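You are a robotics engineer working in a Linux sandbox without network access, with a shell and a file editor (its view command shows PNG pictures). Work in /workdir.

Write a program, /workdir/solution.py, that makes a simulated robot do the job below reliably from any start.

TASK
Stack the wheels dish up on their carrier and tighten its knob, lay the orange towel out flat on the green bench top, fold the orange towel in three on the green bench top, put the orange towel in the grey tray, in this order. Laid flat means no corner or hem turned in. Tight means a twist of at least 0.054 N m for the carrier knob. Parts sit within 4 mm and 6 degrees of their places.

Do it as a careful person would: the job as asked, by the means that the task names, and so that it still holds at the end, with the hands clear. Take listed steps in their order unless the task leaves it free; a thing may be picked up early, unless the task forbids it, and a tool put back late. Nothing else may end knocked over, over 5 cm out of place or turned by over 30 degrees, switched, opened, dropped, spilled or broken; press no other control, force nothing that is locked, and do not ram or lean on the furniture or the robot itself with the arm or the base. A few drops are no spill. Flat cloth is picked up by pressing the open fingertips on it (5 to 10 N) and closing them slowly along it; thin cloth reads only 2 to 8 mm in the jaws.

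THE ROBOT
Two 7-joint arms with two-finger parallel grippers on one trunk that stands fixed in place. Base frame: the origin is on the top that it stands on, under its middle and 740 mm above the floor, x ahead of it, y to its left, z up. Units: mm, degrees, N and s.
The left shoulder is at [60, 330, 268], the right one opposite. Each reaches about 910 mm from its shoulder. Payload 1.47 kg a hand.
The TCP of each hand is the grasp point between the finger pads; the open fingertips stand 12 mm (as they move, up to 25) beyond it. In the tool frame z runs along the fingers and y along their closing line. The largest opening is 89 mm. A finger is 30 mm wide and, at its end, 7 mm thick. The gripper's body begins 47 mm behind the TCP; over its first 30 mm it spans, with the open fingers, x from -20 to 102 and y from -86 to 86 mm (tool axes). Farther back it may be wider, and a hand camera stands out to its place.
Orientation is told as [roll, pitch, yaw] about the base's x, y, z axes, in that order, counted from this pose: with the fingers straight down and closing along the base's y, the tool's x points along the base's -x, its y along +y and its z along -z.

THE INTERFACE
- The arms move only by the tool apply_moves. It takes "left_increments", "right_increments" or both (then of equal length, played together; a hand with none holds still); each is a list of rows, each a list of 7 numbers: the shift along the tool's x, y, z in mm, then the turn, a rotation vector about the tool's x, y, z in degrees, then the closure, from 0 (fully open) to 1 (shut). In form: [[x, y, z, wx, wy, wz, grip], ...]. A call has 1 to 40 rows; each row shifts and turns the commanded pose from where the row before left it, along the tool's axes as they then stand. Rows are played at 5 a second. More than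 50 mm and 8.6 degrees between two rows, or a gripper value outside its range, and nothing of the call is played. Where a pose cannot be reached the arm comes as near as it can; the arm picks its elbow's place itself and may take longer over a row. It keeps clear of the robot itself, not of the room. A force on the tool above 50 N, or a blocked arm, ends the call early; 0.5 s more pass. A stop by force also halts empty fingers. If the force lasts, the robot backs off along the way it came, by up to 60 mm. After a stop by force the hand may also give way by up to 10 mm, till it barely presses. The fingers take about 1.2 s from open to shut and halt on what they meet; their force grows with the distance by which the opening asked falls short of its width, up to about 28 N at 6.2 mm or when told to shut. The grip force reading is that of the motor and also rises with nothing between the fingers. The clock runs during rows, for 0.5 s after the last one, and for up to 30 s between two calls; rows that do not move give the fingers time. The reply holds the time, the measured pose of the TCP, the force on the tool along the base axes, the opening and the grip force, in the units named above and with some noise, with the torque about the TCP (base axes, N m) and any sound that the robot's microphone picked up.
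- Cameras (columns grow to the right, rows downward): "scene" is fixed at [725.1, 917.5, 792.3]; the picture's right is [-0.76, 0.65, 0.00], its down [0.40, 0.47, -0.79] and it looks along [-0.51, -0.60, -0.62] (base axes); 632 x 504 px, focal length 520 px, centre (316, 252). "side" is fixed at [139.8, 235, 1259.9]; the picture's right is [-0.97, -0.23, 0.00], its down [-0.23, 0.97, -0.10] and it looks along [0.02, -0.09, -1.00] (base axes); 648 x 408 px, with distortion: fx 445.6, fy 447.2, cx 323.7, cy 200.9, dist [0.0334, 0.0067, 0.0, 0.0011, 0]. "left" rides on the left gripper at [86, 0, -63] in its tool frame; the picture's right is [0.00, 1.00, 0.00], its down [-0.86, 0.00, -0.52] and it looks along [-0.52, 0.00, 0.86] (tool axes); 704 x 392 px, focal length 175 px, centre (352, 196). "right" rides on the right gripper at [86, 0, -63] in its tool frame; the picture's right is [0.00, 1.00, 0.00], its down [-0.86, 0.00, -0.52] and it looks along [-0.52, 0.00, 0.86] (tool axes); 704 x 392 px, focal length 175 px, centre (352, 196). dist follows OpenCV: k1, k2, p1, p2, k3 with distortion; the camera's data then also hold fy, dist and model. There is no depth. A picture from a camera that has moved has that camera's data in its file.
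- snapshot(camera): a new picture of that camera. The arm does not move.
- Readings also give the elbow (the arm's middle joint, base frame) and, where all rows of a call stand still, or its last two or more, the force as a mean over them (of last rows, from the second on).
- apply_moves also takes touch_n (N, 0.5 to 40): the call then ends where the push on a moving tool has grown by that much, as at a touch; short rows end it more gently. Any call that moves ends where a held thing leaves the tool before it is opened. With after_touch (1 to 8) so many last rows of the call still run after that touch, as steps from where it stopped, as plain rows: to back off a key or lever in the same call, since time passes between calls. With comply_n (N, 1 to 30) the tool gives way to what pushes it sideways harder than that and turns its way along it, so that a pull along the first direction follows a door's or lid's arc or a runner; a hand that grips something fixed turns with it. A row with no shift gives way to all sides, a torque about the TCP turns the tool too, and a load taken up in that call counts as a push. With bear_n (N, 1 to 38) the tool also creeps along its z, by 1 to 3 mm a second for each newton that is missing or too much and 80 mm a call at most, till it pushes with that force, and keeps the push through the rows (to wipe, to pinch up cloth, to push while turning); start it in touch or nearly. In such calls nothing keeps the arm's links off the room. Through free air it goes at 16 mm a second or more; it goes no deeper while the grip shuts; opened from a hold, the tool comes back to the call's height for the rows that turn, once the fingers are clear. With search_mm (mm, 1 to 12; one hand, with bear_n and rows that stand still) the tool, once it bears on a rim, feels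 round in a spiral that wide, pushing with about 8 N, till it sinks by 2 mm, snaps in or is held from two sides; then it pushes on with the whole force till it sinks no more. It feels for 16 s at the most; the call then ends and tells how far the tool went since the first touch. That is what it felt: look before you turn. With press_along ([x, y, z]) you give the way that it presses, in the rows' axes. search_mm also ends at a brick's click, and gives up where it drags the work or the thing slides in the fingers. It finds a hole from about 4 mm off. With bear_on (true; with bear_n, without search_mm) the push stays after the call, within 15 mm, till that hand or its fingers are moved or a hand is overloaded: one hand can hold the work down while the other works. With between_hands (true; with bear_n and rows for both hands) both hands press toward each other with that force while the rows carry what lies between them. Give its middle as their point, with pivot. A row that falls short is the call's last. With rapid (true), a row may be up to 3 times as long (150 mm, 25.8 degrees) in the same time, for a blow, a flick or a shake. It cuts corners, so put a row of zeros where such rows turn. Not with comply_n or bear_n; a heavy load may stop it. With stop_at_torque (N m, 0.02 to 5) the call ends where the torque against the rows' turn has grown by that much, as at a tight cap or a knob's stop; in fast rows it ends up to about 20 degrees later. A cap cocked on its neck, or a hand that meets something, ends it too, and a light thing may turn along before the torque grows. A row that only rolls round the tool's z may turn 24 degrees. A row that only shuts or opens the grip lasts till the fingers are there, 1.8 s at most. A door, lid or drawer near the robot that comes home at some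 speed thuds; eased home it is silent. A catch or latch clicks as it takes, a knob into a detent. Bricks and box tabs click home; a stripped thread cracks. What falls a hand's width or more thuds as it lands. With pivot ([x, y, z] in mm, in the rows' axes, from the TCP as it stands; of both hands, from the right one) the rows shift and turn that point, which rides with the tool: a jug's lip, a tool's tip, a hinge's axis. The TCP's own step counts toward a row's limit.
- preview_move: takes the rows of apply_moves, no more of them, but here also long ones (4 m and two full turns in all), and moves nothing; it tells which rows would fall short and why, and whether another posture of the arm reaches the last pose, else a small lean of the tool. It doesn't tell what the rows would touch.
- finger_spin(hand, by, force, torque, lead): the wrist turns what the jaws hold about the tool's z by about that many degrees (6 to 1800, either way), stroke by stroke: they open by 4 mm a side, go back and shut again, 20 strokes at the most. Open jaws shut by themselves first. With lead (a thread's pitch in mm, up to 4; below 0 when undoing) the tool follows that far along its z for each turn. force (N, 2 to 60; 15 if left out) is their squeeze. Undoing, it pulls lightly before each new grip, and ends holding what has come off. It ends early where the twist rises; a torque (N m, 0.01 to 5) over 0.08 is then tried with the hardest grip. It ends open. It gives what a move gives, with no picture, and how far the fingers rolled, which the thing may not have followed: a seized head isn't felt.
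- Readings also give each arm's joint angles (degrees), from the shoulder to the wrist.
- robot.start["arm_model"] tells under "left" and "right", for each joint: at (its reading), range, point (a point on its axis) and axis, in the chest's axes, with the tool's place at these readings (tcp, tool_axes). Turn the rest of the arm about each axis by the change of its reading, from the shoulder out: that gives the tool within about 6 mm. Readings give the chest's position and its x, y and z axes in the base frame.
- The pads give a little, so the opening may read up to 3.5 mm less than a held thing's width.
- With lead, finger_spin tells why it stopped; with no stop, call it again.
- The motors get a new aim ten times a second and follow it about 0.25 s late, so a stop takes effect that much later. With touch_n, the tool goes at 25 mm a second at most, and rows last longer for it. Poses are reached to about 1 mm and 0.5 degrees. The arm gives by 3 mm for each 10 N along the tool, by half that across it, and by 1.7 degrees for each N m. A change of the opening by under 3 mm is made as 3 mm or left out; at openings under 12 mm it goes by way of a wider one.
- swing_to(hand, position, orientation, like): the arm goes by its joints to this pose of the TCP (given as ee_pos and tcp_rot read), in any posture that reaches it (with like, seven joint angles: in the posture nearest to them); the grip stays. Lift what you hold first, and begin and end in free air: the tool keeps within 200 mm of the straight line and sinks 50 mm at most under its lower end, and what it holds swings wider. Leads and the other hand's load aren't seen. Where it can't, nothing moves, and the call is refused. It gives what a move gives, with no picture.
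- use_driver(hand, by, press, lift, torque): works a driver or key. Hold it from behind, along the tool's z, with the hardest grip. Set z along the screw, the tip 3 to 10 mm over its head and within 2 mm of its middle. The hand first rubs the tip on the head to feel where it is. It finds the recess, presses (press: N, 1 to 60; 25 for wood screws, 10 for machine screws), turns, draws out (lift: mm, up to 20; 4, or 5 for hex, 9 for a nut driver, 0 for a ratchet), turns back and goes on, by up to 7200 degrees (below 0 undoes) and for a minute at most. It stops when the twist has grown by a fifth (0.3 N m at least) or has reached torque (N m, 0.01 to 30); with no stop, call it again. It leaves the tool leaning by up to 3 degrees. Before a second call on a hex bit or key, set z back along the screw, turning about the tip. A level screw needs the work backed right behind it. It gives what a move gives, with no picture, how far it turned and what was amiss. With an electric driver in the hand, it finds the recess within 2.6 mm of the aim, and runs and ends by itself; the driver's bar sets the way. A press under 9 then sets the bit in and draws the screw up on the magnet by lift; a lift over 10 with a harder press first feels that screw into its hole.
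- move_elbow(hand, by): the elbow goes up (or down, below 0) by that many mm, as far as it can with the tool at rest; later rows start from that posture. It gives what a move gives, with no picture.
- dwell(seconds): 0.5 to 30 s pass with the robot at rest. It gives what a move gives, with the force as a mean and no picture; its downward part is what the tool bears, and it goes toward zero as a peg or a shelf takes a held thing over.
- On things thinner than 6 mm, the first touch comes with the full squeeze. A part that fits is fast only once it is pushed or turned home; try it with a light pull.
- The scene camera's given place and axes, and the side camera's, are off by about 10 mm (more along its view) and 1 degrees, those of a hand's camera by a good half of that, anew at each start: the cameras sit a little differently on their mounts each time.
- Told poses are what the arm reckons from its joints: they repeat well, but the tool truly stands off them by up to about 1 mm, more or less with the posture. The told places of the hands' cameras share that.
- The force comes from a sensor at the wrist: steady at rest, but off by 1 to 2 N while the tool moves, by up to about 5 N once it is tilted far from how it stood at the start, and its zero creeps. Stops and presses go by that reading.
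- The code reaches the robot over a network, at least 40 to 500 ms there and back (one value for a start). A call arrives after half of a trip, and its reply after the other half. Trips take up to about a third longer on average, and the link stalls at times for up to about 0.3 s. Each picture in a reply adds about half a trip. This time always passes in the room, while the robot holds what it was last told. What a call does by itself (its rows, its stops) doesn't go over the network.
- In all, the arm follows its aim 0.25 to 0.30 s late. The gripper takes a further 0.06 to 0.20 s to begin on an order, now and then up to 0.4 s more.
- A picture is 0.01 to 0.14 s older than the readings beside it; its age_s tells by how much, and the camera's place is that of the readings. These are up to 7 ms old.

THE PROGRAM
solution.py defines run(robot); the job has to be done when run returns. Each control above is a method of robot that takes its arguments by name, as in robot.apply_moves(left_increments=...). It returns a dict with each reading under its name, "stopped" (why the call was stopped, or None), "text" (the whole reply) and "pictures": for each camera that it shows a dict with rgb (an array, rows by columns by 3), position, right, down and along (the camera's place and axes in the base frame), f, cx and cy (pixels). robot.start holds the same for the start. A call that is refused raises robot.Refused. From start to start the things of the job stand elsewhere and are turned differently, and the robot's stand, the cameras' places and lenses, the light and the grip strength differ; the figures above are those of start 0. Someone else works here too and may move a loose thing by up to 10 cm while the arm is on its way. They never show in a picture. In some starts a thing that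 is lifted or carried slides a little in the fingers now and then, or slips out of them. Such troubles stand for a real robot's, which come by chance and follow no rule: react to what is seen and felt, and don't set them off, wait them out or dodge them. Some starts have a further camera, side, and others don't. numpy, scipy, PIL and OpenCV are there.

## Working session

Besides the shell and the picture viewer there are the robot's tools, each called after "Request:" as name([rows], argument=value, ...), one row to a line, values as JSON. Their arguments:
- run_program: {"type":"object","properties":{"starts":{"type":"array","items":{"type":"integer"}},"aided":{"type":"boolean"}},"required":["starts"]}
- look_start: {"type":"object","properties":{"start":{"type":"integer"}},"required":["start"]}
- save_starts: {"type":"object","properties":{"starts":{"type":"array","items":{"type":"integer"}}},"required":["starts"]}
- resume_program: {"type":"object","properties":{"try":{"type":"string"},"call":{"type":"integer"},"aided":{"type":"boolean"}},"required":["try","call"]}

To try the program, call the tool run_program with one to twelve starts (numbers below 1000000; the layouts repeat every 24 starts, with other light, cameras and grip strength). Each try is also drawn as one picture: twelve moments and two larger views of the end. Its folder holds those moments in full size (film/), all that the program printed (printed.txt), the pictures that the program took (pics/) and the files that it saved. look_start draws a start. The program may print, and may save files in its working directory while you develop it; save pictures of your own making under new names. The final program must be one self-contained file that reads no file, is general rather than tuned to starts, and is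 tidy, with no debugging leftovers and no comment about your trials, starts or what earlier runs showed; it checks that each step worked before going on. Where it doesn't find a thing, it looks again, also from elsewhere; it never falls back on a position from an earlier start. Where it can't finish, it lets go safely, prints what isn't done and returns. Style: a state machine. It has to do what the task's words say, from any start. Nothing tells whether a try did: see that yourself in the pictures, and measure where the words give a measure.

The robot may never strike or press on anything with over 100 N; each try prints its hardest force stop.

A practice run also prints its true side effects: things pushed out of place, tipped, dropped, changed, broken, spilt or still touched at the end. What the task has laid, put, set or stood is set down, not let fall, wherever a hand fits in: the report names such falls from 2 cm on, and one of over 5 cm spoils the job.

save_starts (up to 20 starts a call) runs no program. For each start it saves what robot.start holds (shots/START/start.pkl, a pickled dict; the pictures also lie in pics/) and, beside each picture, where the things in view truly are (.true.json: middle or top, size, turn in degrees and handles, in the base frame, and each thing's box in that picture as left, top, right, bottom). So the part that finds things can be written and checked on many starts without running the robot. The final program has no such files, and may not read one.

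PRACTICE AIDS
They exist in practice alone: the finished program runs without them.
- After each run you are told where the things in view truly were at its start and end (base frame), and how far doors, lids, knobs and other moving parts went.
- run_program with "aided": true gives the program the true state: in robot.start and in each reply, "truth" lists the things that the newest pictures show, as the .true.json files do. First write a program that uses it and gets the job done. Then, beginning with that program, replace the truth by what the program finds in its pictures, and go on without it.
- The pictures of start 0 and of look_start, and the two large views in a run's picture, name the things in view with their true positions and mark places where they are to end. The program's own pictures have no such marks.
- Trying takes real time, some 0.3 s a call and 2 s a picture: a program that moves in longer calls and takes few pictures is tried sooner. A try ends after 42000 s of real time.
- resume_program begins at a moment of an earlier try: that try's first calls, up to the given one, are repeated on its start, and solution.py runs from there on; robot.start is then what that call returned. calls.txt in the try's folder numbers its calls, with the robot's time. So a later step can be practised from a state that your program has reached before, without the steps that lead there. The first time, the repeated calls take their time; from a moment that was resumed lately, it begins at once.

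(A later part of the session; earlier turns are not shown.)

```bash
cd /workdir; cat src/b_vision.py src/c_cell.py
```

```text
# ------------------------------------------------------------------------------------ vision

class View:
    """A picture with its camera, corrected by `mount` (shift and rotation vector, camera axes)."""

    def __init__(self, picture, mount=np.zeros(6)):
        self.picture = picture
        self.position, self.axes = mounted(*told_place(picture), mount)
        self.focal = np.array([picture["f"], picture.get("fy", picture["f"])])
        self.middle = np.array([picture["cx"], picture["cy"]]) - 0.5
        image = cv2.GaussianBlur(np.asarray(picture["rgb"], np.float32), (0, 0), 0.7)
        self.red, self.green, self.blue = cv2.split(image)

    def project(self, points):
        local = (points - self.position) @ self.axes
        return self.middle + self.focal * local[..., :2] / np.maximum(local[..., 2:], 1.0)

    def on_plane(self, pixels, z):
        """Where the rays through these pixels meet the level z, in plan."""
        flat = (np.asarray(pixels, float) - self.middle) / self.focal
        rays = flat @ self.axes[:, :2].T + self.axes[:, 2]
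        return self.position[:2] + rays[..., :2] * (z - self.position[2]) / np.minimum(rays[..., 2:], -1e-3)

    def sample(self, image, points, outside=np.nan):
        pixels = np.clip(self.project(points), -1e4, 1e4).astype(np.float32)
        grid = pixels.reshape(pixels.shape[0], -1, 2)
        values = cv2.remap(np.asarray(image, np.float32), grid, None, cv2.INTER_LINEAR, borderValue=outside)
        return values.reshape(pixels.shape[:-1])

    def shows(self, points):
        """Whether the points lie within the picture and clear of the hand's own fingers."""
        column, row = np.moveaxis(self.project(points), -1, 0)
        aside, below = np.abs(column - self.middle[0]) / self.focal[0], (row - self.middle[1]) / self.focal[1]
        inside = (np.minimum(column, row) > 2) & (column < self.red.shape[1] - 3) & (row < self.red.shape[0] - 3)
        return inside & ((below < 0.24) | (aside > 0.45 + below))

    def greenness(self):
        return np.clip(np.minimum(2 * self.green - self.red - self.blue, 5 * (self.green - self.red)), 0, None)

    def warmth(self):
        return (self.red - self.green - 0.6 * np.maximum(self.green - self.blue, 0)) / (self.red + 15)

    def bench_mask(self):
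        return (self.greenness() > 0.17 * self.green + 2) & (self.blue > 0.55 * self.green) & (self.green > 35)

    def hub_mask(self):
        return (self.blue < 0.72 * self.green - 8) & (self.green > 0.83 * self.red) & (self.green < 1.1 * self.red)

    def knob_mask(self):
        return (self.warmth() > 0.28) & (self.green - self.blue < 0.16 * (self.red - self.blue))

    def dark_mask(self):
        return ~self.bench_mask() & ~self.towel_mask() & (self.green < 135)

    def towel_mask(self):
        return self.warmth() > 0.15


def told_place(picture):
    axes = np.column_stack([picture["right"], picture["down"], picture["along"]])
    return np.array(picture["position"], float), axes


def mounted(position, axes, mount):
    return position + axes @ mount[:3], axes @ Rotation.from_rotvec(mount[3:], degrees=True).as_matrix()


def blobs(mask, least):
    """The pixels (column, row) of each patch of the mask, the largest first."""
    _, labels, stats, _ = cv2.connectedComponentsWithStats(mask.astype(np.uint8))
    sizes = stats[1:, cv2.CC_STAT_AREA]
    return [np.argwhere(labels == index + 1)[:, ::-1] for index in np.argsort(-sizes)[:20] if sizes[index] >= least]


def level_grid(low, high, cell, z):
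    x, y = np.meshgrid(np.arange(low[0], high[0], cell), np.arange(low[1], high[1], cell))
    return np.stack([x, y, np.full_like(x, z)], -1)


Fit = namedtuple("Fit", "centre angle grown share")


def round_rim(radius):
    normals = compass(np.arange(0.0, 360.0, 4.0))
    return radius * normals, normals


def oblong_rim(long_side, short_side):
    points, normals = [], []
    for angle in (0.0, 90.0, 180.0, 270.0):
        for t in np.linspace(-0.85, 0.85, 22):
            points.append((compass(angle) + t * compass(angle + 90)) * [long_side / 2, short_side / 2])
            normals.append(compass(angle))
    return np.array(points), np.array(normals)


def turned(points, angle):
    return np.asarray(points) @ np.array([compass(angle), compass(angle + 90)])


def fit_prism(view, feature, rim, heights, centre, angle=0.0, reach=8.0):
    """Fit the silhouette of an upright prism to where `feature` falls off most steeply outward."""
    centre, grown, share = np.array(centre[:2], float), 0.0, 0.0
    for span in (reach, reach / 2, 0.0):
        arms, normals = turned(rim[0], angle), turned(rim[1], angle)
        facing = ((view.position[:2] - centre - arms) * normals).sum(1) > 0
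        points = np.column_stack([centre + arms, np.where(facing, *heights)])
        outward = np.column_stack([normals, np.zeros(len(normals))])
        per_mm = np.maximum(length(view.project(points + outward) - view.project(points)), 0.1)
        offsets = np.maximum(span, 2.5 / per_mm)[:, None] * np.linspace(-1, 1, 41)
        profile = view.sample(feature, points[:, None] + offsets[..., None] * outward[:, None])
        fall = np.nan_to_num(profile[:, :-4] - profile[:, 4:]).clip(0)
        steepest = fall.argmax(1)
        near = np.abs(offsets[:, 2:-2] - offsets[np.arange(len(fall)), steepest + 2][:, None]) * per_mm[:, None] < 2.0
        mass = (fall - 0.5 * fall.max(1, keepdims=True)).clip(0) * near + 1e-9
        found = (mass * offsets[:, 2:-2]).sum(1) / mass.sum(1)
        slope = fall.max(1) / ((offsets[:, 4] - offsets[:, 0]) * per_mm)
        clear = slope > max(0.3 * np.percentile(slope, 75), 2.5)
        if clear.sum() < 12:
            return Fit(centre, angle, grown, 0.0)
        lever = np.radians(arms[:, 0] * normals[:, 1] - arms[:, 1] * normals[:, 0])
        terms = np.column_stack([normals, lever, np.ones(len(normals))])
        change, scale = np.zeros(4), np.maximum(0.5, 0.6 / per_mm)
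        for softness in (8.0, 4.0, 2.0, 1.0, 1.0, 1.0):
            weights = clear / scale ** 2 / (1 + ((found - terms @ change) / (softness * scale)) ** 2) ** 2
            prior = np.diag([1e-6, 1e-6, 1e-6, 0.02 * weights.sum() + 1e-6])
            change = np.linalg.solve(terms.T * weights @ terms + prior, terms.T * weights @ found)
        centre, angle, grown = centre + change[:2], angle + change[2], change[3]
        share = np.mean(clear & (np.abs(found - terms @ change) < 1.6 * scale))
    return Fit(centre, angle, grown, share)


def fit_hub(view, centre, z=HUB_HEIGHT):
    return fit_prism(view, view.red + view.green - 1.5 * view.blue, round_rim(HUB_RADIUS), (z, z), centre, reach=6.0)


def fit_knob(view, centre, z=0.0):
    heights = (z + KNOB_NECK, z + KNOB_HEIGHT)
    return fit_prism(view, view.red - view.green, round_rim(KNOB_RADIUS), heights, centre, reach=6.0)


def fit_foot(view, centre):
    return fit_prism(view, -view.green - 2 * view.greenness(), round_rim(FOOT_RADIUS), (0.0, FOOT_HEIGHT), centre)


class Bench:
    """The outline of the green top, as far as the views show it."""

    def __init__(self, views):
        points = [view.on_plane(patch, 0.0) for view in views for patch in blobs(view.bench_mask(), 1500)]
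        if not points:
            raise Setback("the bench top is not in view")
        points = np.concatenate(points)
        points = points[length(points) < 1500].astype(np.float32)
        self.corners = cv2.convexHull(points)[:, 0].astype(float)
        self.inward = turned(unit(np.roll(self.corners, -1, 0) - self.corners), 90.0)
        self.low, self.high = self.corners.min(0), self.corners.max(0)

    def margin(self, points):
        """How far inside the outline the points lie."""
        return (points[..., :2] @ self.inward.T - (self.corners * self.inward).sum(1)).min(-1)


def ring_share(view, mask, centre, radius, z):
    """How much of a level circle the mask covers."""
    ring = centre + round_rim(radius)[0]
    return view.sample(mask, np.column_stack([ring, np.full(len(ring), z)]), 0.0).mean()


def find_hubs(view, bench, z=HUB_HEIGHT):
    """Fits of the yellow hubs at this level."""
    fits = []
    for patch in blobs(view.hub_mask(), 25):
        points = view.on_plane(patch, z)
        centre = (points.min(0) + points.max(0)) / 2
        if bench.margin(centre) > -10 and 28 < np.ptp(points, axis=0).max() < 65:
            fit = fit_hub(view, centre, z)
            if fit.share > 0.6 and abs(fit.grown) < 2.5 and all(length(fit.centre - f.centre) > 30 for f in fits):
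                fits.append(fit)
    return fits


def patch_middle(mask, near):
    """The pixel in the middle of the mask's patch around the given pixel; NaN where there is none."""
    whole = cv2.morphologyEx(mask.astype(np.uint8), cv2.MORPH_OPEN, np.ones((2, 2)))
    moments = [cv2.moments(cv2.convexHull(patch.astype(np.float32))) for patch in blobs(whole, 150)]
    middles = [np.array([m["m10"], m["m01"]]) / m["m00"] for m in moments if m["m00"] > 0]
    return next((middle for middle in middles if length(middle - near) < 25.0), np.full(2, np.nan))


def find_knobs(view, bench):
    fits = []
    for patch in blobs(view.knob_mask(), 15):
        points = view.on_plane(patch, KNOB_HEIGHT - 4.0)
        if bench.margin(points.mean(0)) > -10 and 18 < np.ptp(points, axis=0).max() < 75:
            fit = fit_knob(view, points.mean(0))
            red = ring_share(view, view.knob_mask(), fit.centre, 9.0, KNOB_HEIGHT)
            on_hub = ring_share(view, view.hub_mask(), fit.centre, 24.0, KNOB_HEIGHT)
            if fit.share > 0.6 and abs(fit.grown) < 2.5 and red > 0.7 and on_hub < 0.3:
                fits.append(fit)
    return fits


def is_foot(view, fit, least_share):
    green = ring_share(view, view.bench_mask(), fit.centre, FOOT_RADIUS - 9.0, FOOT_HEIGHT / 2)
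    return fit.share > least_share and -3.5 < fit.grown < 1.5 and green < 0.17 and view.shows(at_height(fit.centre, 0.0))


def count_stack(view, carrier):
    """How many wheels are on the carrier, by the level at which a hub fits over its foot."""
    misfits = [4.0]
    for count in range(1, WHEEL_COUNT + 1):
        fit = fit_hub(view, carrier, hub_level(count))
        seen = fit.share > 0.45 and ring_share(view, view.hub_mask(), fit.centre, 19.0, hub_level(count)) > 0.4
        misfits.append(0.5 * length(fit.centre - carrier) + abs(fit.grown) if seen else math.inf)
    return int(np.argmin(misfits))


def hub_level(count):
    """Height of the top hub when so many wheels are on the carrier."""
    return FOOT_HEIGHT + (count - 1) * WHEEL_HEIGHT + HUB_HEIGHT


def shape_match(evidence, shape, cell):
    """At each cell of a plan, the mean evidence within the shape less that just around it."""
    reach = cell * math.ceil((length(np.array(shape.half)) + shape.radius + 22.0) / cell)
    gap = shape.gap(level_grid((-reach, -reach), (reach + 1, reach + 1), cell, 0.0))
    inside, around = gap < 0, (gap >= 0) & (gap < 22.0)
    return cv2.filter2D(evidence, -1, inside / inside.sum() - around / around.sum(), borderType=cv2.BORDER_CONSTANT)


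def find_carriers(view, bench):
    """Fits of the carrier's dark round foot, bare or under its wheels."""
    cell = 3.0
    grid = level_grid(bench.low, bench.high, cell, 0.0)
    dark = view.dark_mask()
    covered = np.minimum(view.sample(dark, grid, 0.0), view.sample(dark, grid + [0, 0, FOOT_HEIGHT], 0.0))
    match = shape_match(covered * (bench.margin(grid) > 0), Block((0, 0), FOOT_RADIUS - 2.0, 0.0), cell)
    places = list(grid[(match == cv2.dilate(match, np.ones((15, 15)))) & (match > 0.55) & view.shows(grid)][:12])
    places += [fit.centre for count in range(WHEEL_COUNT) for fit in find_hubs(view, bench, hub_level(count + 1))]
    fits = [fit_foot(view, place) for place in places
            if min(block.gap(place) for block in TRUNK + PEDESTALS) > FOOT_RADIUS - 10]
    return [fit for fit in fits if is_foot(view, fit, 0.57)]


def find_towels(view, bench):
    fits = []
    for patch in blobs(view.towel_mask(), 300):
        points = view.on_plane(patch, 10.0)
        points = points[bench.margin(points) > 0]
        if len(points) > len(patch) / 2 and cv2.contourArea(cv2.convexHull(points.astype(np.float32))) > 6000.0:
            fits.append(Fit(points.mean(0), 0.0, 0.0, min(len(points) / 8000.0, 1.0)))
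    return fits


def tray_outline(tray):
    return Block(tray.centre, 0.0, TRAY_HEIGHT, (TRAY_LENGTH / 2, TRAY_WIDTH / 2), tray.angle)


def tray_walls(tray):
    sides = ((TRAY_LENGTH, TRAY_WIDTH), (TRAY_WIDTH, TRAY_LENGTH)) * 2
    return [Block(tray.centre + compass(tray.angle + 90.0 * index) * (across / 2 - 2.5), 0.0, TRAY_HEIGHT,
                  (2.5, along / 2), tray.angle + 90.0 * index) for index, (across, along) in enumerate(sides)]


def find_trays(view, bench):
    cell = 6.0
    grid = level_grid(bench.low, bench.high, cell, TRAY_HEIGHT - 5)
    grey = ~view.bench_mask() & (view.green > 40) & (np.abs(view.red - view.blue) < 0.3 * view.green)
    evidence = view.sample(grey * 1.0 - view.bench_mask(), grid, 0.0) * (bench.margin(grid) > 0)
    best = (-math.inf, None, None)
    for angle in np.arange(-90.0, 90.0, 4.0):
        match = shape_match(evidence, tray_outline(Fit((0, 0), angle, 0.0, 0.0)), cell)
        if match.max() > best[0]:
            best = (match.max(), grid.reshape(-1, 3)[match.argmax()], angle)
    fit = fit_prism(view, -150 * view.greenness() / (view.green + 20), oblong_rim(TRAY_LENGTH, TRAY_WIDTH),
                    (0.0, TRAY_HEIGHT), best[1], best[2], reach=20.0)
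    return [fit] if best[0] > 1.1 and fit.share > 0.5 and abs(fit.grown) < 8.0 else []


Corner = namedtuple("Corner", "point inward angle arms merit index")
Oblong = namedtuple("Oblong", "centre angle length width")


def oblong_corners(oblong, inset=0.0):
    """Far left, far right, near left and near right corner, looking along the oblong's angle."""
    half = np.array([oblong.length, oblong.width]) / 2 - inset
    return oblong.centre + turned(np.array([(1, 1), (1, -1), (-1, 1), (-1, -1)]) * half, oblong.angle)


class Outline:
    """The towel's outline in plan, counterclockwise, as one view shows it."""

    STEP = 2.0

    def __init__(self, view, near, z=2.0):
        grid = level_grid(near - 330.0, near + 330.0, 1.0, z)
        mask = (view.sample(view.warmth(), grid, -1.0) > 0.12).astype(np.uint8)
        loops = cv2.findContours(mask, cv2.RETR_EXTERNAL, cv2.CHAIN_APPROX_NONE)[0]
        loop = max(loops, key=cv2.contourArea, default=None)
        if loop is None or cv2.contourArea(loop) < 6000.0:
            raise Setback("the towel is not where it was")
        closed = np.concatenate([loop[:1, 0], loop[::-1, 0]]) + grid[0, 0, :2]
        run = np.concatenate([[0.0], np.cumsum(length(np.diff(closed, axis=0)))])
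        points = np.stack([np.interp(np.arange(0.0, run[-1], self.STEP), run, axis) for axis in closed.T], -1)
        self.points = (np.roll(points, 1, 0) + 2 * points + np.roll(points, -1, 0)) / 4
        self.area = cv2.contourArea(loop)
        self.is_whole = view.shows(np.column_stack([points, np.full(len(points), z)])).all()
        centre, sides, angle = cv2.minAreaRect(self.points.astype(np.float32))
        self.box = Oblong(np.array(centre), wrap(angle + 90.0 * (sides[1] > sides[0]), 180.0), max(sides), min(sides))

    def depth(self, point):
        """How far inside the outline the point lies."""
        return cv2.pointPolygonTest(self.points.astype(np.float32), tuple(map(float, point[:2])), True)

    def is_still_in(self, view, near):
        """Whether a later view shows this outline around the given point."""
        points = level_grid(near - 48.0, near + 49.0, 6.0, 2.0).reshape(-1, 3)
        depths = np.array([self.depth(point) for point in points])
        telling = view.shows(points) & (np.abs(depths) > 7.0)
        cloth = view.sample(view.towel_mask(), points, 0.0) > 0.5
        return cloth[telling & (depths > 0)].sum() >= 0.85 * (telling & (depths > 0)).sum() and (
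            cloth[telling & (depths < 0)].sum() <= 0.3 * (telling & (depths < 0)).sum())

    def corners(self):
        """The tips of the outline; their merit is near 1 where they look like a corner of the cloth."""
        points = self.points
        turn = wrap(bearing(np.roll(points, -9, 0) - points) - bearing(points - np.roll(points, 9, 0)))
        peaks = (turn > 32.0) & (turn == np.max([np.roll(turn, by) for by in range(-8, 9)], axis=0))
        corners = []
        for index in np.flatnonzero(peaks):
            sides = [points[(index + way * np.arange(2, 46)) % len(points)] for way in (1, -1)]
            arms = [unit(side[10] - side[1]) for side in sides]
            straight = [self.straight_run(side) for side in sides]
            angle = (bearing(arms[1]) - bearing(arms[0])) % 360.0
            merit = math.exp(-((angle - 88.0) / 26.0) ** 2) * (0.3 + 0.4 * min(straight) + 0.3 * max(straight))
            corners.append(Corner(points[index], compass(bearing(arms[0]) + angle / 2), angle, arms, merit, index))
        return corners

    @staticmethod
    def straight_run(side):
        """The part of a stretch of outline that runs straight from its start."""
        for end in range(4, len(side)):
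            if np.abs((side[:end] - side[0]) @ turned(unit(side[end] - side[0]), 90.0)).max() > 2.5:
                return end / len(side)
        return 1.0


class HandEye:
    """Works out how the hand cameras really sit, from hubs seen from several poses."""

    SPREAD = np.array([6.0, 6.0, 8.0, 0.8, 0.8, 0.8])

    def __init__(self):
        self.mount = {hand: np.zeros(6) for hand in HANDS}
        self.marks = {hand: [] for hand in HANDS}
        self.sightings = {hand: [] for hand in HANDS}

    def is_known(self, hand):
        return len(self.sightings[hand]) >= 2 * len(self.marks[hand]) + 2

    def learn(self, hand, view, fits):
        marks = self.marks[hand]
        for fit in fits:
            if fit.share < 0.85:
                continue
            gate = (0.03 if self.is_known(hand) else 0.12) * length(at_height(fit.centre, 0) - view.position)
            gaps = [length(mark - fit.centre) for mark in marks] + [gate]
            index = int(np.argmin(gaps))
            if index == len(marks):
                marks.append(fit.centre)
            pixel = view.project(at_height(fit.centre, HUB_HEIGHT))
            self.sightings[hand].append((index, *told_place(view.picture), pixel))
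        if len(self.sightings[hand]) > len(marks):
            self.solve(hand, view)

    def solve(self, hand, lens):
        index, positions, axes, pixels = (np.array(column) for column in zip(*self.sightings[hand]))

        def misses(unknowns):
            places, turns = mounted(positions, axes, unknowns[:6])
            hubs = np.column_stack([unknowns[6:].reshape(-1, 2)[index], np.full(len(index), HUB_HEIGHT)])
            local = ((hubs - places)[:, None] @ turns)[:, 0]
            miss = (lens.middle + lens.focal * local[:, :2] / local[:, 2:] - pixels) / (0.25 + 40.0 / local[:, 2:])
            return np.concatenate([miss.ravel(), unknowns[:6] / self.SPREAD])

        guess = np.concatenate([self.mount[hand], np.ravel(self.marks[hand])])
        answer = least_squares(misses, guess, loss="soft_l1", f_scale=2.0, max_nfev=25).x
        self.mount[hand], self.marks[hand] = answer[:6], list(answer[6:].reshape(-1, 2))


# ------------------------------------------------------------------------- what is on the bench

HEADINGS = np.arange(-150.0, 151.0, 7.5)  # counted from the direction in which the arm points
MID_BENCH = np.array([340.0, 0.0])


def upright_over(hand, point, z, roll=0.0):
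    return np.array([point[0], point[1], z, azimuth(hand, point) + roll, 0.0, 0.0])


def within_reach(hand, point, nearest, farthest):
    """The point, moved along the line from the shoulder until it lies at a fitting distance."""
    away = point[:2] - SHOULDER[hand][:2]
    return SHOULDER[hand][:2] + unit(away) * np.clip(length(away), nearest, farthest)


def parked(hand):
    return upright_over(hand, SHOULDER[hand][:2] + 430.0 * compass(46.0 * SIDE[hand]), 240.0)


class Cell:
    """What is known of the things on the bench, and the means to look at them again."""

    def __init__(self, robot):
        self.robot, self.arms, self.hand_eye = robot, Arms(robot), HandEye()
        self.bench = self.carrier = self.knob = self.tray = self.towel = None
        self.wheels, self.stacked, self.surveys = [], 0, 0

    def look(self, hand):
        return View(self.robot.snapshot(camera=hand)["pictures"][hand], self.hand_eye.mount[hand])

    def blocks(self, but=None):
        """The rigid things as obstacles, but for the one at the given place."""
        blocks = [Block(wheel, WHEEL_RADIUS, WHEEL_HEIGHT) for wheel in self.wheels]
        if self.knob is not None:
            blocks.append(Block(self.knob, KNOB_RADIUS, KNOB_HEIGHT))
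        if self.carrier is not None:
            blocks += [Block(self.carrier, FOOT_RADIUS, FOOT_HEIGHT),
                       Block(self.carrier, WHEEL_RADIUS, hub_level(self.stacked)),
                       Block(self.carrier, KNOB_RADIUS, STACK_TOP + KNOB_HEIGHT)]
        if self.tray is not None:
            blocks += tray_walls(self.tray)
        return [block for block in blocks if but is None or length(block.centre - but) > 1.0]

    def clearance(self, points):
        """How far the points lie from the bench's edge and from all that stands on it."""
        blocks = self.blocks() + TRUNK + PEDESTALS + ([] if self.tray is None else [tray_outline(self.tray)])
        return np.minimum.reduce([block.gap(points) for block in blocks] + [self.bench.margin(points)])

    def floor(self, point):
        return TRAY_FLOOR if self.tray is not None and tray_outline(self.tray).gap(point) < 0.0 else 0.0

    def go(self, goals, **how):
        """Bring the hands to their goals; a hand without one waits at the side."""
        idle = {hand: parked(hand) for hand in HANDS
                if hand not in goals and length(self.arms.aim[hand] - parked(hand)) > 10.0}
        self.arms.travel({**idle, **goals}, self.blocks(), **how)

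    def free_hands(self):
        """Set down whatever the hands hold, open them and draw them up clear of the things."""
        arms = self.arms
        lowered = {hand: [raised(arms.aim[hand], min(30.0 - arms.aim[hand][2], 0.0))] for hand in HANDS if arms.holds(hand)}
        if lowered:
            arms.follow(lowered, step=5.0, touch_n=5.0)
        for hand in HANDS:
            aim = arms.aim[hand]
            arms.move(hand, aim, raised(aim, np.clip(175.0 - aim[2], 0.0, 70.0)),
                      opening=min(arms.width(hand) + 24.0, OPEN), step=20.0)

    def look_down_on(self, hand, point, z, long_way=None):
        """Look at the point from above; the picture's long side lies along `long_way` if that is given."""
        over = within_reach(hand, point, 310.0, 640.0)
        poses = np.array([upright_over(hand, over + shift, z, roll)
                          for shift in ((0, 0), (70, 0), (140, 0)) for roll in HEADINGS])
        beside = ((point - poses[:, :2]) * compass(poses[:, 3])).sum(-1)
        score = (np.minimum(Body(hand, poses, OPEN).room(self.blocks()), 20.0) - 0.07 * np.abs(beside)
                 - 0.03 * length(poses[:, :2] - point) - 0.02 * np.abs(poses[:, 3] - self.arms.aim[hand][3]))
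        if long_way is not None:
            score -= 0.1 * np.abs(wrap(poses[:, 3] - long_way - 90.0, 180.0))
        self.go({hand: poses[score.argmax()]}, opening=OPEN)
        return self.look(hand)

    def nearer_hand(self, point):
        return min(HANDS, key=lambda hand: abs(length(point - SHOULDER[hand][:2]) - 380.0))

    def survey(self):
        """Look over the whole bench, each time from other places."""
        ahead, roll = [(365.0, 0.0), (330.0, 90.0), (430.0, -45.0)][self.surveys % 3]
        self.surveys += 1
        pictures = []
        for middle in (165.0, -165.0):
            self.go({hand: np.array([ahead, middle + 285.0 * SIDE[hand], 320.0, roll * SIDE[hand], 0.0, 0.0])
                     for hand in HANDS}, opening=OPEN)
            pictures += [(hand, self.look(hand).picture) for hand in HANDS]
        self.take_stock(pictures)
        for hand in reversed(HANDS):
            if self.wheels and not self.hand_eye.is_known(hand):
                self.calibrate(hand)
                self.take_stock(pictures)

    def take_stock(self, pictures):
        views = [View(picture, self.hand_eye.mount[hand]) for hand, picture in pictures]
        self.bench = Bench(views)

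        def best_first(finder):
            found = [(fit, view) for view in views for fit in finder(view, self.bench)]
            found.sort(key=lambda pair: length(pair[0].centre - pair[1].position[:2]) - 400.0 * pair[0].share)
            return [fit for fit, _ in found]

        self.carrier = next((fit.centre for fit in best_first(find_carriers)), None)
        self.knob = next((fit.centre for fit in best_first(find_knobs)), None)
        self.towel = next((fit.centre for fit in best_first(find_towels)), None)
        self.tray = next(iter(best_first(find_trays)), None)
        self.wheels = []
        for fit in best_first(self.loose_hubs):
            if all(length(fit.centre - wheel) > 45.0 for wheel in self.wheels):
                self.wheels.append(fit.centre)

    def loose_hubs(self, view, bench):
        fits = find_hubs(view, bench)
        if self.carrier is None or not self.stacked:
            return fits
        top = view.on_plane(view.project(at_height(self.carrier, hub_level(self.stacked))), HUB_HEIGHT)
        return [fit for fit in fits if length(fit.centre - top) > 35.0]

    def calibrate(self, hand):
        wheel = min(self.wheels, key=lambda wheel: length(wheel - (380.0, 130.0 * SIDE[hand])))
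        over = within_reach(hand, np.maximum(wheel, (290.0, -np.inf)), 330.0, 620.0)
        for z, roll in ((250.0, 0.0), (165.0, 110.0), (165.0, 0.0), (165.0, -110.0)):
            self.go({hand: upright_over(hand, over, z, roll)})
            view = self.look(hand)
            self.hand_eye.learn(hand, view, self.loose_hubs(view, self.bench))

    def see_wheel(self, hand, near):
        """Where the wheel that was last seen at `near` lies now, or None."""
        view = self.look(hand)
        self.hand_eye.learn(hand, view, self.loose_hubs(view, self.bench))
        seen = [fit.centre for fit in self.loose_hubs(View(view.picture, self.hand_eye.mount[hand]), self.bench)]
        self.wheels = [wheel for wheel in self.wheels if length(wheel - near) > 1.0]
        fresh = [place for place in seen if length(place - near) < 150.0
                 and all(length(place - wheel) > WHEEL_RADIUS for wheel in self.wheels)]
        found = min(fresh, key=lambda place: length(place - near), default=None)
        if found is not None:
            self.wheels.append(found)
        return found

    def see_knob(self, hand, near):
        fits = find_knobs(self.look(hand), self.bench)
        self.knob = min((fit.centre for fit in fits), key=lambda place: length(place - near), default=None)
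        return self.knob

    def see_tray(self, view):
        """Note where the tray stands now; tell whether it is in the view."""
        fits = find_trays(view, self.bench)
        self.tray = fits[0] if fits else self.tray
        return bool(fits)

    def see_carrier(self, view):
        """Note where the carrier stands now; tell whether it is in the view."""
        fits = [fit_foot(view, self.carrier)]
        if not is_foot(view, fits[0], 0.45):
            fits = find_carriers(view, self.bench)
        if fits:
            self.carrier = min(fits, key=lambda fit: length(fit.centre - self.carrier)).centre
        return bool(fits)
```

```bash
cd /workdir; cat src/d_wheels.py
```

```text
# ------------------------------------------------------------------------- the wheels and knob

class State(Enum):
    SURVEY = auto()
    CHECK_CARRIER = auto()
    PICK_PART = auto()
    SET_ASIDE = auto()
    BRING_OVER_ROD = auto()
    THREAD_WHEEL = auto()
    START_KNOB = auto()
    TIGHTEN_KNOB = auto()
    CHECK_TOWEL = auto()
    SPREAD_TOWEL = auto()
    FOLD_TOWEL = auto()
    STOW_TOWEL = auto()
    CHECK_TRAY = auto()
    FREE_HANDS = auto()
    DONE = auto()


# A kind of part: its size, where its middle lies in the jaws, and how wide they open round it.
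Part = namedtuple("Part", "name radius height offset opening mask")
WHEEL = Part("wheel", WHEEL_RADIUS, WHEEL_HEIGHT, (-1.0, 0.0, 18.5), OPEN, View.hub_mask)
KNOB = Part("knob", KNOB_RADIUS, KNOB_HEIGHT, (0.0, 0.0, 20.0), 62.0, View.knob_mask)
Grasp = namedtuple("Grasp", "part hand tilt")

ROD_CLEARING_TILT = 22.0  # lets the rod pass the palm while the lower two wheels go down
ANY_TILT = (0.0, 11.0, -12.0, ROD_CLEARING_TILT, -25.0, 32.0)
KNOB_TORQUE = 0.08
KNOB_GRIP_LEVEL = STACK_TOP + 32.0  # keeps the fingertips off the top wheel
THREAD_TURNS = 6.3


def grasp_offset(grasp):
    """Where the part's middle lies in the tool frame; a steep grasp keeps the fingertips off the bench."""
    part, slant = grasp.part, math.radians(abs(grasp.tilt))
    deepest = (part.height / 2 - 2.5 - 15.0 * math.sin(slant)) / math.cos(slant)
    return part.offset[:2] + (max(part.offset[2], tip_length(2 * part.radius) - deepest),)


def grasp_pose(grasp, place, bottom, heading):
    """The pose(s) that hold the part level over the place, with its underside at the given height."""
    middle = at_height(place, bottom + grasp.part.height / 2)
    return pose_holding(middle, grasp_offset(grasp), heading, compass(heading) * grasp.tilt)


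def attempt_key(grasp, place):
    return (grasp, *np.round(place / 40.0))


class CarrierWork:
    """The states that stack the wheels and screw the knob down."""

    def __init__(self, cell):
        self.cell, self.arms = cell, cell.arms
        self.grasp = self.picked_at = None
        self.attempts = Counter()  # of each grasp at each place, since the last part went on
        self.knob_is_on = self.knob_is_tight = False

    # Planning.

    def best_heading(self, grasp, place, bottoms):
        """(room, heading) for holding the part over the place at each of the heights."""
        headings = azimuth(grasp.hand, place) + HEADINGS
        present = self.arms.aim[grasp.hand][3]
        headings[np.abs(headings - present).argmin()] = np.clip(present, headings[0], headings[-1])
        poses = np.stack([grasp_pose(grasp, place, bottom, headings) for bottom in bottoms])
        blocks = self.cell.blocks(but=place)
        room = Body(grasp.hand, poses, grasp.part.opening).room(blocks).min(0)
        score = np.minimum(room, 24.0) - 0.02 * np.abs(headings - present)
        if self.cell.towel is not None:
            heap = Block(self.cell.towel, 140.0, 60.0)
            score += 0.1 * np.minimum(heap.distance(point_on(poses[0], CAMERA)) - 30.0, 0.0)
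        return room[score.argmax()], headings[score.argmax()]

    def pick_heading(self, grasp, place):
        return self.best_heading(grasp, place, (0.0, 50.0))

    def rod_heading(self, grasp):
        seat = FOOT_HEIGHT + self.cell.stacked * WHEEL_HEIGHT
        return self.best_heading(grasp, self.cell.carrier, (seat, ROD_TOP + 20.0))

    def tilts_for_rod(self):
        if self.cell.stacked == WHEEL_COUNT:
            return (0.0,)
        return (ROD_CLEARING_TILT,) if self.cell.stacked < 2 else ANY_TILT[:-1]

    def choose_spot(self):
        """A free spot where the held part can be set down, and taken up again for the rod."""
        cell, part = self.cell, self.grasp.part
        onward = max((Grasp(part, hand, tilt) for hand in HANDS for tilt in self.tilts_for_rod()),
                     key=lambda grasp: self.rod_heading(grasp)[0])
        spots = level_grid((130.0, -260.0), (471.0, 521.0), 20.0, 0.0).reshape(-1, 3)[:, :2]
        free = cell.clearance(spots)
        if cell.towel is not None:
            free = np.minimum(free, length(spots - cell.towel) - 140.0)
        reach = np.maximum(*[np.abs(length(spots - SHOULDER[grasp.hand][:2]) - 450.0) for grasp in (self.grasp, onward)])
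        merit = np.minimum(free, 85.0) - 0.03 * length(spots - MID_BENCH) - 0.5 * np.maximum(reach - 190.0, 0.0)
        return max(spots[np.argsort(-merit)[:15]],
                   key=lambda spot: min(self.pick_heading(self.grasp, spot)[0], self.pick_heading(onward, spot)[0], 10.0))

    def choose_grasp(self):
        """(grasp, place, whether the part can go to the rod in that grasp)."""
        part, places = (KNOB, [self.cell.knob]) if self.cell.stacked == WHEEL_COUNT else (WHEEL, self.cell.wheels)
        grasps = [Grasp(part, hand, tilt) for hand in HANDS for tilt in ANY_TILT]
        at_rod = {grasp: self.rod_heading(grasp)[0] for grasp in grasps if grasp.tilt in self.tilts_for_rod()}
        enough = min(max(at_rod.values()) - 1.0, 6.0)
        options = []
        for grasp in grasps:
            for place in places:
                room = self.pick_heading(grasp, place)[0]
                direct = at_rod.get(grasp, -math.inf) >= enough and room >= 4.0
                score = (100.0 * direct + min(room, at_rod[grasp] if direct else room, 20.0) - 0.1 * abs(grasp.tilt)
                         - 0.01 * length(place - self.cell.carrier) - 0.005 * length(place - self.arms.aim[grasp.hand][:2])
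                         - 60.0 * max(self.attempts[attempt_key(grasp, place)] - 1, 0))
                options.append((score, grasp, place, direct))
        return max(options, key=lambda option: option[0])[1:]

    # Sensing.

    def holds_part(self):
        grasp = self.grasp
        return bool(grasp) and self.arms.holds(grasp.hand) and abs(self.arms.width(grasp.hand) - 2 * grasp.part.radius) < 5.0

    def place_in_jaws(self, view):
        """The pixel in the middle of the held part's coloured face."""
        face = point_on(self.arms.pose(self.grasp.hand), np.add(grasp_offset(self.grasp), (0, 0, -10)))
        return patch_middle(self.grasp.part.mask(view), view.project(face))

    def underside(self):
        return point_on(self.arms.pose(self.grasp.hand), grasp_offset(self.grasp))[2] - self.grasp.part.height / 2

    def lower_to(self, bottom, step, force):
        hand = self.grasp.hand
        drop = self.underside() - bottom + self.arms.aim[hand][2] - self.arms.pose(hand)[2]
        return self.arms.move(hand, raised(self.arms.aim[hand], -drop), step=step, touch_n=force)

    def let_go(self, rise):
        hand, opening = self.grasp.hand, min(2 * self.grasp.part.radius + 22.0, OPEN)
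        self.arms.move(hand, self.arms.aim[hand], raised(self.arms.aim[hand], rise), opening=opening, step=25.0)

    # States.

    def check_carrier(self):
        cell = self.cell
        hand = self.grasp.hand if self.grasp else cell.nearer_hand(cell.carrier)
        view = cell.look_down_on(hand, cell.carrier, 205.0)
        if not cell.see_carrier(view):
            raise Setback("the carrier is not where it was")
        cell.stacked = count_stack(view, cell.carrier)
        self.knob_is_on = any(ring_share(view, view.knob_mask(), cell.carrier, 10.0, STACK_TOP + KNOB_HEIGHT + rise) > 0.7
                              for rise in (0.0, 8.0)) and cell.stacked == WHEEL_COUNT
        if self.knob_is_on:
            return State.CHECK_TOWEL if self.knob_is_tight else State.TIGHTEN_KNOB
        self.knob_is_tight = False
        if cell.stacked < WHEEL_COUNT and not cell.wheels:
            raise Setback("no loose wheel is in view")
        if cell.stacked == WHEEL_COUNT and cell.knob is None:
            raise Setback("the knob is not in view")
        return State.PICK_PART

    def pick_part(self):
        cell, arms = self.cell, self.arms
        grasp, place, direct = self.choose_grasp()
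        part, hand = grasp.part, grasp.hand
        heading = self.pick_heading(grasp, place)[1]
        self.attempts[attempt_key(grasp, place)] += 1
        cell.go({hand: grasp_pose(grasp, place, 42.0, heading)}, opening=part.opening)
        seen = (cell.see_wheel if part is WHEEL else cell.see_knob)(hand, place)
        if seen is None:
            raise Setback(f"the {part.name} is not where it was")
        if length(seen - place) > 9.0:
            return State.PICK_PART
        self.grasp, pose = grasp, grasp_pose(grasp, seen, 0.0, heading)
        arms.settle(hand, raised(pose, 24.0))
        if arms.move(hand, raised(arms.aim[hand], -24.0), step=5.0, touch_n=4.0):
            arms.move(hand, raised(pose, 42.0))
            return State.PICK_PART
        arms.grip(hand, 0.0)
        if not self.holds_part():
            self.let_go(42.0)
            return State.PICK_PART
        self.picked_at = self.place_in_jaws(cell.look(hand))
        cell.wheels = [wheel for wheel in cell.wheels if length(wheel - seen) > 1.0]
        cell.knob = None if part is KNOB else cell.knob
        arms.move(hand, raised(pose, 50.0), step=20.0)
        return State.BRING_OVER_ROD if direct else State.SET_ASIDE

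    def set_aside(self):
        """Set the part down, to take it up anew."""
        if not self.holds_part():
            raise Setback(f"the {self.grasp.part.name} slipped out")
        cell, grasp, spot = self.cell, self.grasp, self.choose_spot()
        cell.go({grasp.hand: grasp_pose(grasp, spot, 45.0, self.pick_heading(grasp, spot)[1])}, load=grasp.part.radius)
        self.lower_to(12.0, 5.0, 6.0)
        self.lower_to(-8.0, 2.0, 3.0)
        self.let_go(60.0)
        if grasp.part is WHEEL:
            cell.wheels.append(spot)
        else:
            cell.knob = spot
        return State.CHECK_CARRIER

    def bring_over_rod(self):
        if not self.holds_part():
            raise Setback(f"the {self.grasp.part.name} slipped out")
        cell, grasp = self.cell, self.grasp
        expected, heading = cell.carrier, self.rod_heading(grasp)[1]
        cell.go({grasp.hand: grasp_pose(grasp, expected, ROD_TOP + 24.0, heading)}, load=grasp.part.radius)
        view = cell.look(grasp.hand)
        slid = length(self.place_in_jaws(view) - self.picked_at)
        print("DEV slid", slid, self.picked_at)
        if slid > 3.0 + 0.5 * len(self.attempts) ** 1.5 or not cell.see_carrier(view):
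            return State.SET_ASIDE
        if length(cell.carrier - expected) > 9.0:
            return State.BRING_OVER_ROD
        self.arms.settle(grasp.hand, grasp_pose(grasp, cell.carrier, ROD_TOP + 5.0, heading))
        return State.THREAD_WHEEL if grasp.part is WHEEL else State.START_KNOB

    def thread_wheel(self):
        arms, hand = self.arms, self.grasp.hand
        seat = FOOT_HEIGHT + self.cell.stacked * WHEEL_HEIGHT
        over_rod = arms.aim[hand][2] + 19.0
        if self.lower_to(max(ROD_TOP - 24.0, seat + 6.0), 3.0, 4.0) and self.holds_part():
            arms.move(hand, *[arms.aim[hand]] * 5, bear_n=8.0, search_mm=5.0)
        for force in (10.0, 14.0, 18.0, 22.0):
            if self.holds_part() and self.underside() > seat + 7.0:
                self.lower_to(seat + 4.0, 5.0, force)
        if self.holds_part() and self.underside() > seat + 1.0:
            self.lower_to(seat - 2.0, 1.5, 4.0)
        if not self.holds_part():
            self.let_go(over_rod - arms.aim[hand][2])
            raise Setback("the wheel slipped out")
        if self.underside() > seat + 12.0:
            arms.move(hand, raised(arms.aim[hand], over_rod - arms.aim[hand][2]), step=10.0)
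            return State.SET_ASIDE
        self.let_go(over_rod - arms.aim[hand][2])
        self.attempts.clear()
        return State.CHECK_CARRIER

    def start_knob(self):
        """Set the knob on the rod and run it most of the way down, in long strokes of the wrist."""
        arms, hand = self.arms, self.grasp.hand
        last, first = self.stroke_range(hand, arms.aim[hand])
        self.roll_to(first, arms.aim[hand][2])
        touched = self.lower_to(ROD_TOP - 8.0, 1.5, 3.0)
        if not self.holds_part():
            raise Setback("the knob slipped out")
        if not touched:
            arms.move(hand, raised(arms.aim[hand], 32.0))
            return State.SET_ASIDE
        to_turn = 360.0 * (THREAD_TURNS - 0.5)
        while True:
            stroke = min(first - last, to_turn)
            to_turn -= stroke
            stopped = self.roll_to(first - stroke, arms.aim[hand][2] - THREAD_PITCH * stroke / 360.0,
                                   stop_at_torque=2.0 * KNOB_TORQUE)
            arms.grip(hand, 2 * KNOB_RADIUS + 15.0)
            if stopped or min(stroke, to_turn) < 45.0:
                return State.TIGHTEN_KNOB
            self.roll_to(first, max(arms.aim[hand][2], KNOB_GRIP_LEVEL))
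            arms.grip(hand, 0.0)
            if not self.holds_part():
                self.let_go(40.0)
                raise Setback("the knob came off the rod")

    def tighten_knob(self):
        cell, arms = self.cell, self.arms
        self.grasp = self.grasp if self.grasp and self.grasp.part is KNOB else max(
            (Grasp(KNOB, hand, 0.0) for hand in HANDS), key=lambda grasp: self.rod_heading(grasp)[0])
        hand = self.grasp.hand
        if length(arms.aim[hand][:2] - cell.carrier) > 4.0 or self.underside() > ROD_TOP + 10.0:
            over = grasp_pose(self.grasp, cell.carrier, ROD_TOP + 30.0, self.rod_heading(self.grasp)[1])
            cell.go({hand: over}, opening=KNOB.opening)
            arms.settle(hand, over)
            self.lower_to(STACK_TOP + 3.0, 5.0, 4.0)
        self.roll_to(np.mean(self.stroke_range(hand, arms.aim[hand])), KNOB_GRIP_LEVEL)
        reply = cell.robot.finger_spin(hand=hand, by=900, force=15, torque=KNOB_TORQUE, lead=THREAD_PITCH)
        arms.take_over(reply, hand)
        self.knob_is_tight = "twist" in (reply["stopped"] or "")
        self.let_go(40.0)
        return State.CHECK_CARRIER

    def stroke_range(self, hand, pose):
        """The least and greatest heading to which the upright hand can roll freely at this pose."""
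        turns = np.arange(-360.0, 361.0, 6.0)
        poses = np.tile(pose, (len(turns), 1))
        poses[:, 3] += turns
        room = Body(hand, poses, 2 * KNOB_RADIUS + 15.0).room(self.cell.blocks(but=self.cell.carrier))
        barred = turns[room < min(room[len(turns) // 2] - 10.0, 8.0)]
        return pose[3] + barred[barred < 0].max() + 6.0, pose[3] + barred[barred > 0].min() - 6.0

    def roll_to(self, heading, z, **options):
        pose = self.arms.aim[self.grasp.hand].copy()
        pose[2:4] = z, heading
        return self.arms.move(self.grasp.hand, pose, turn=23.0, rapid=True, **options)
```

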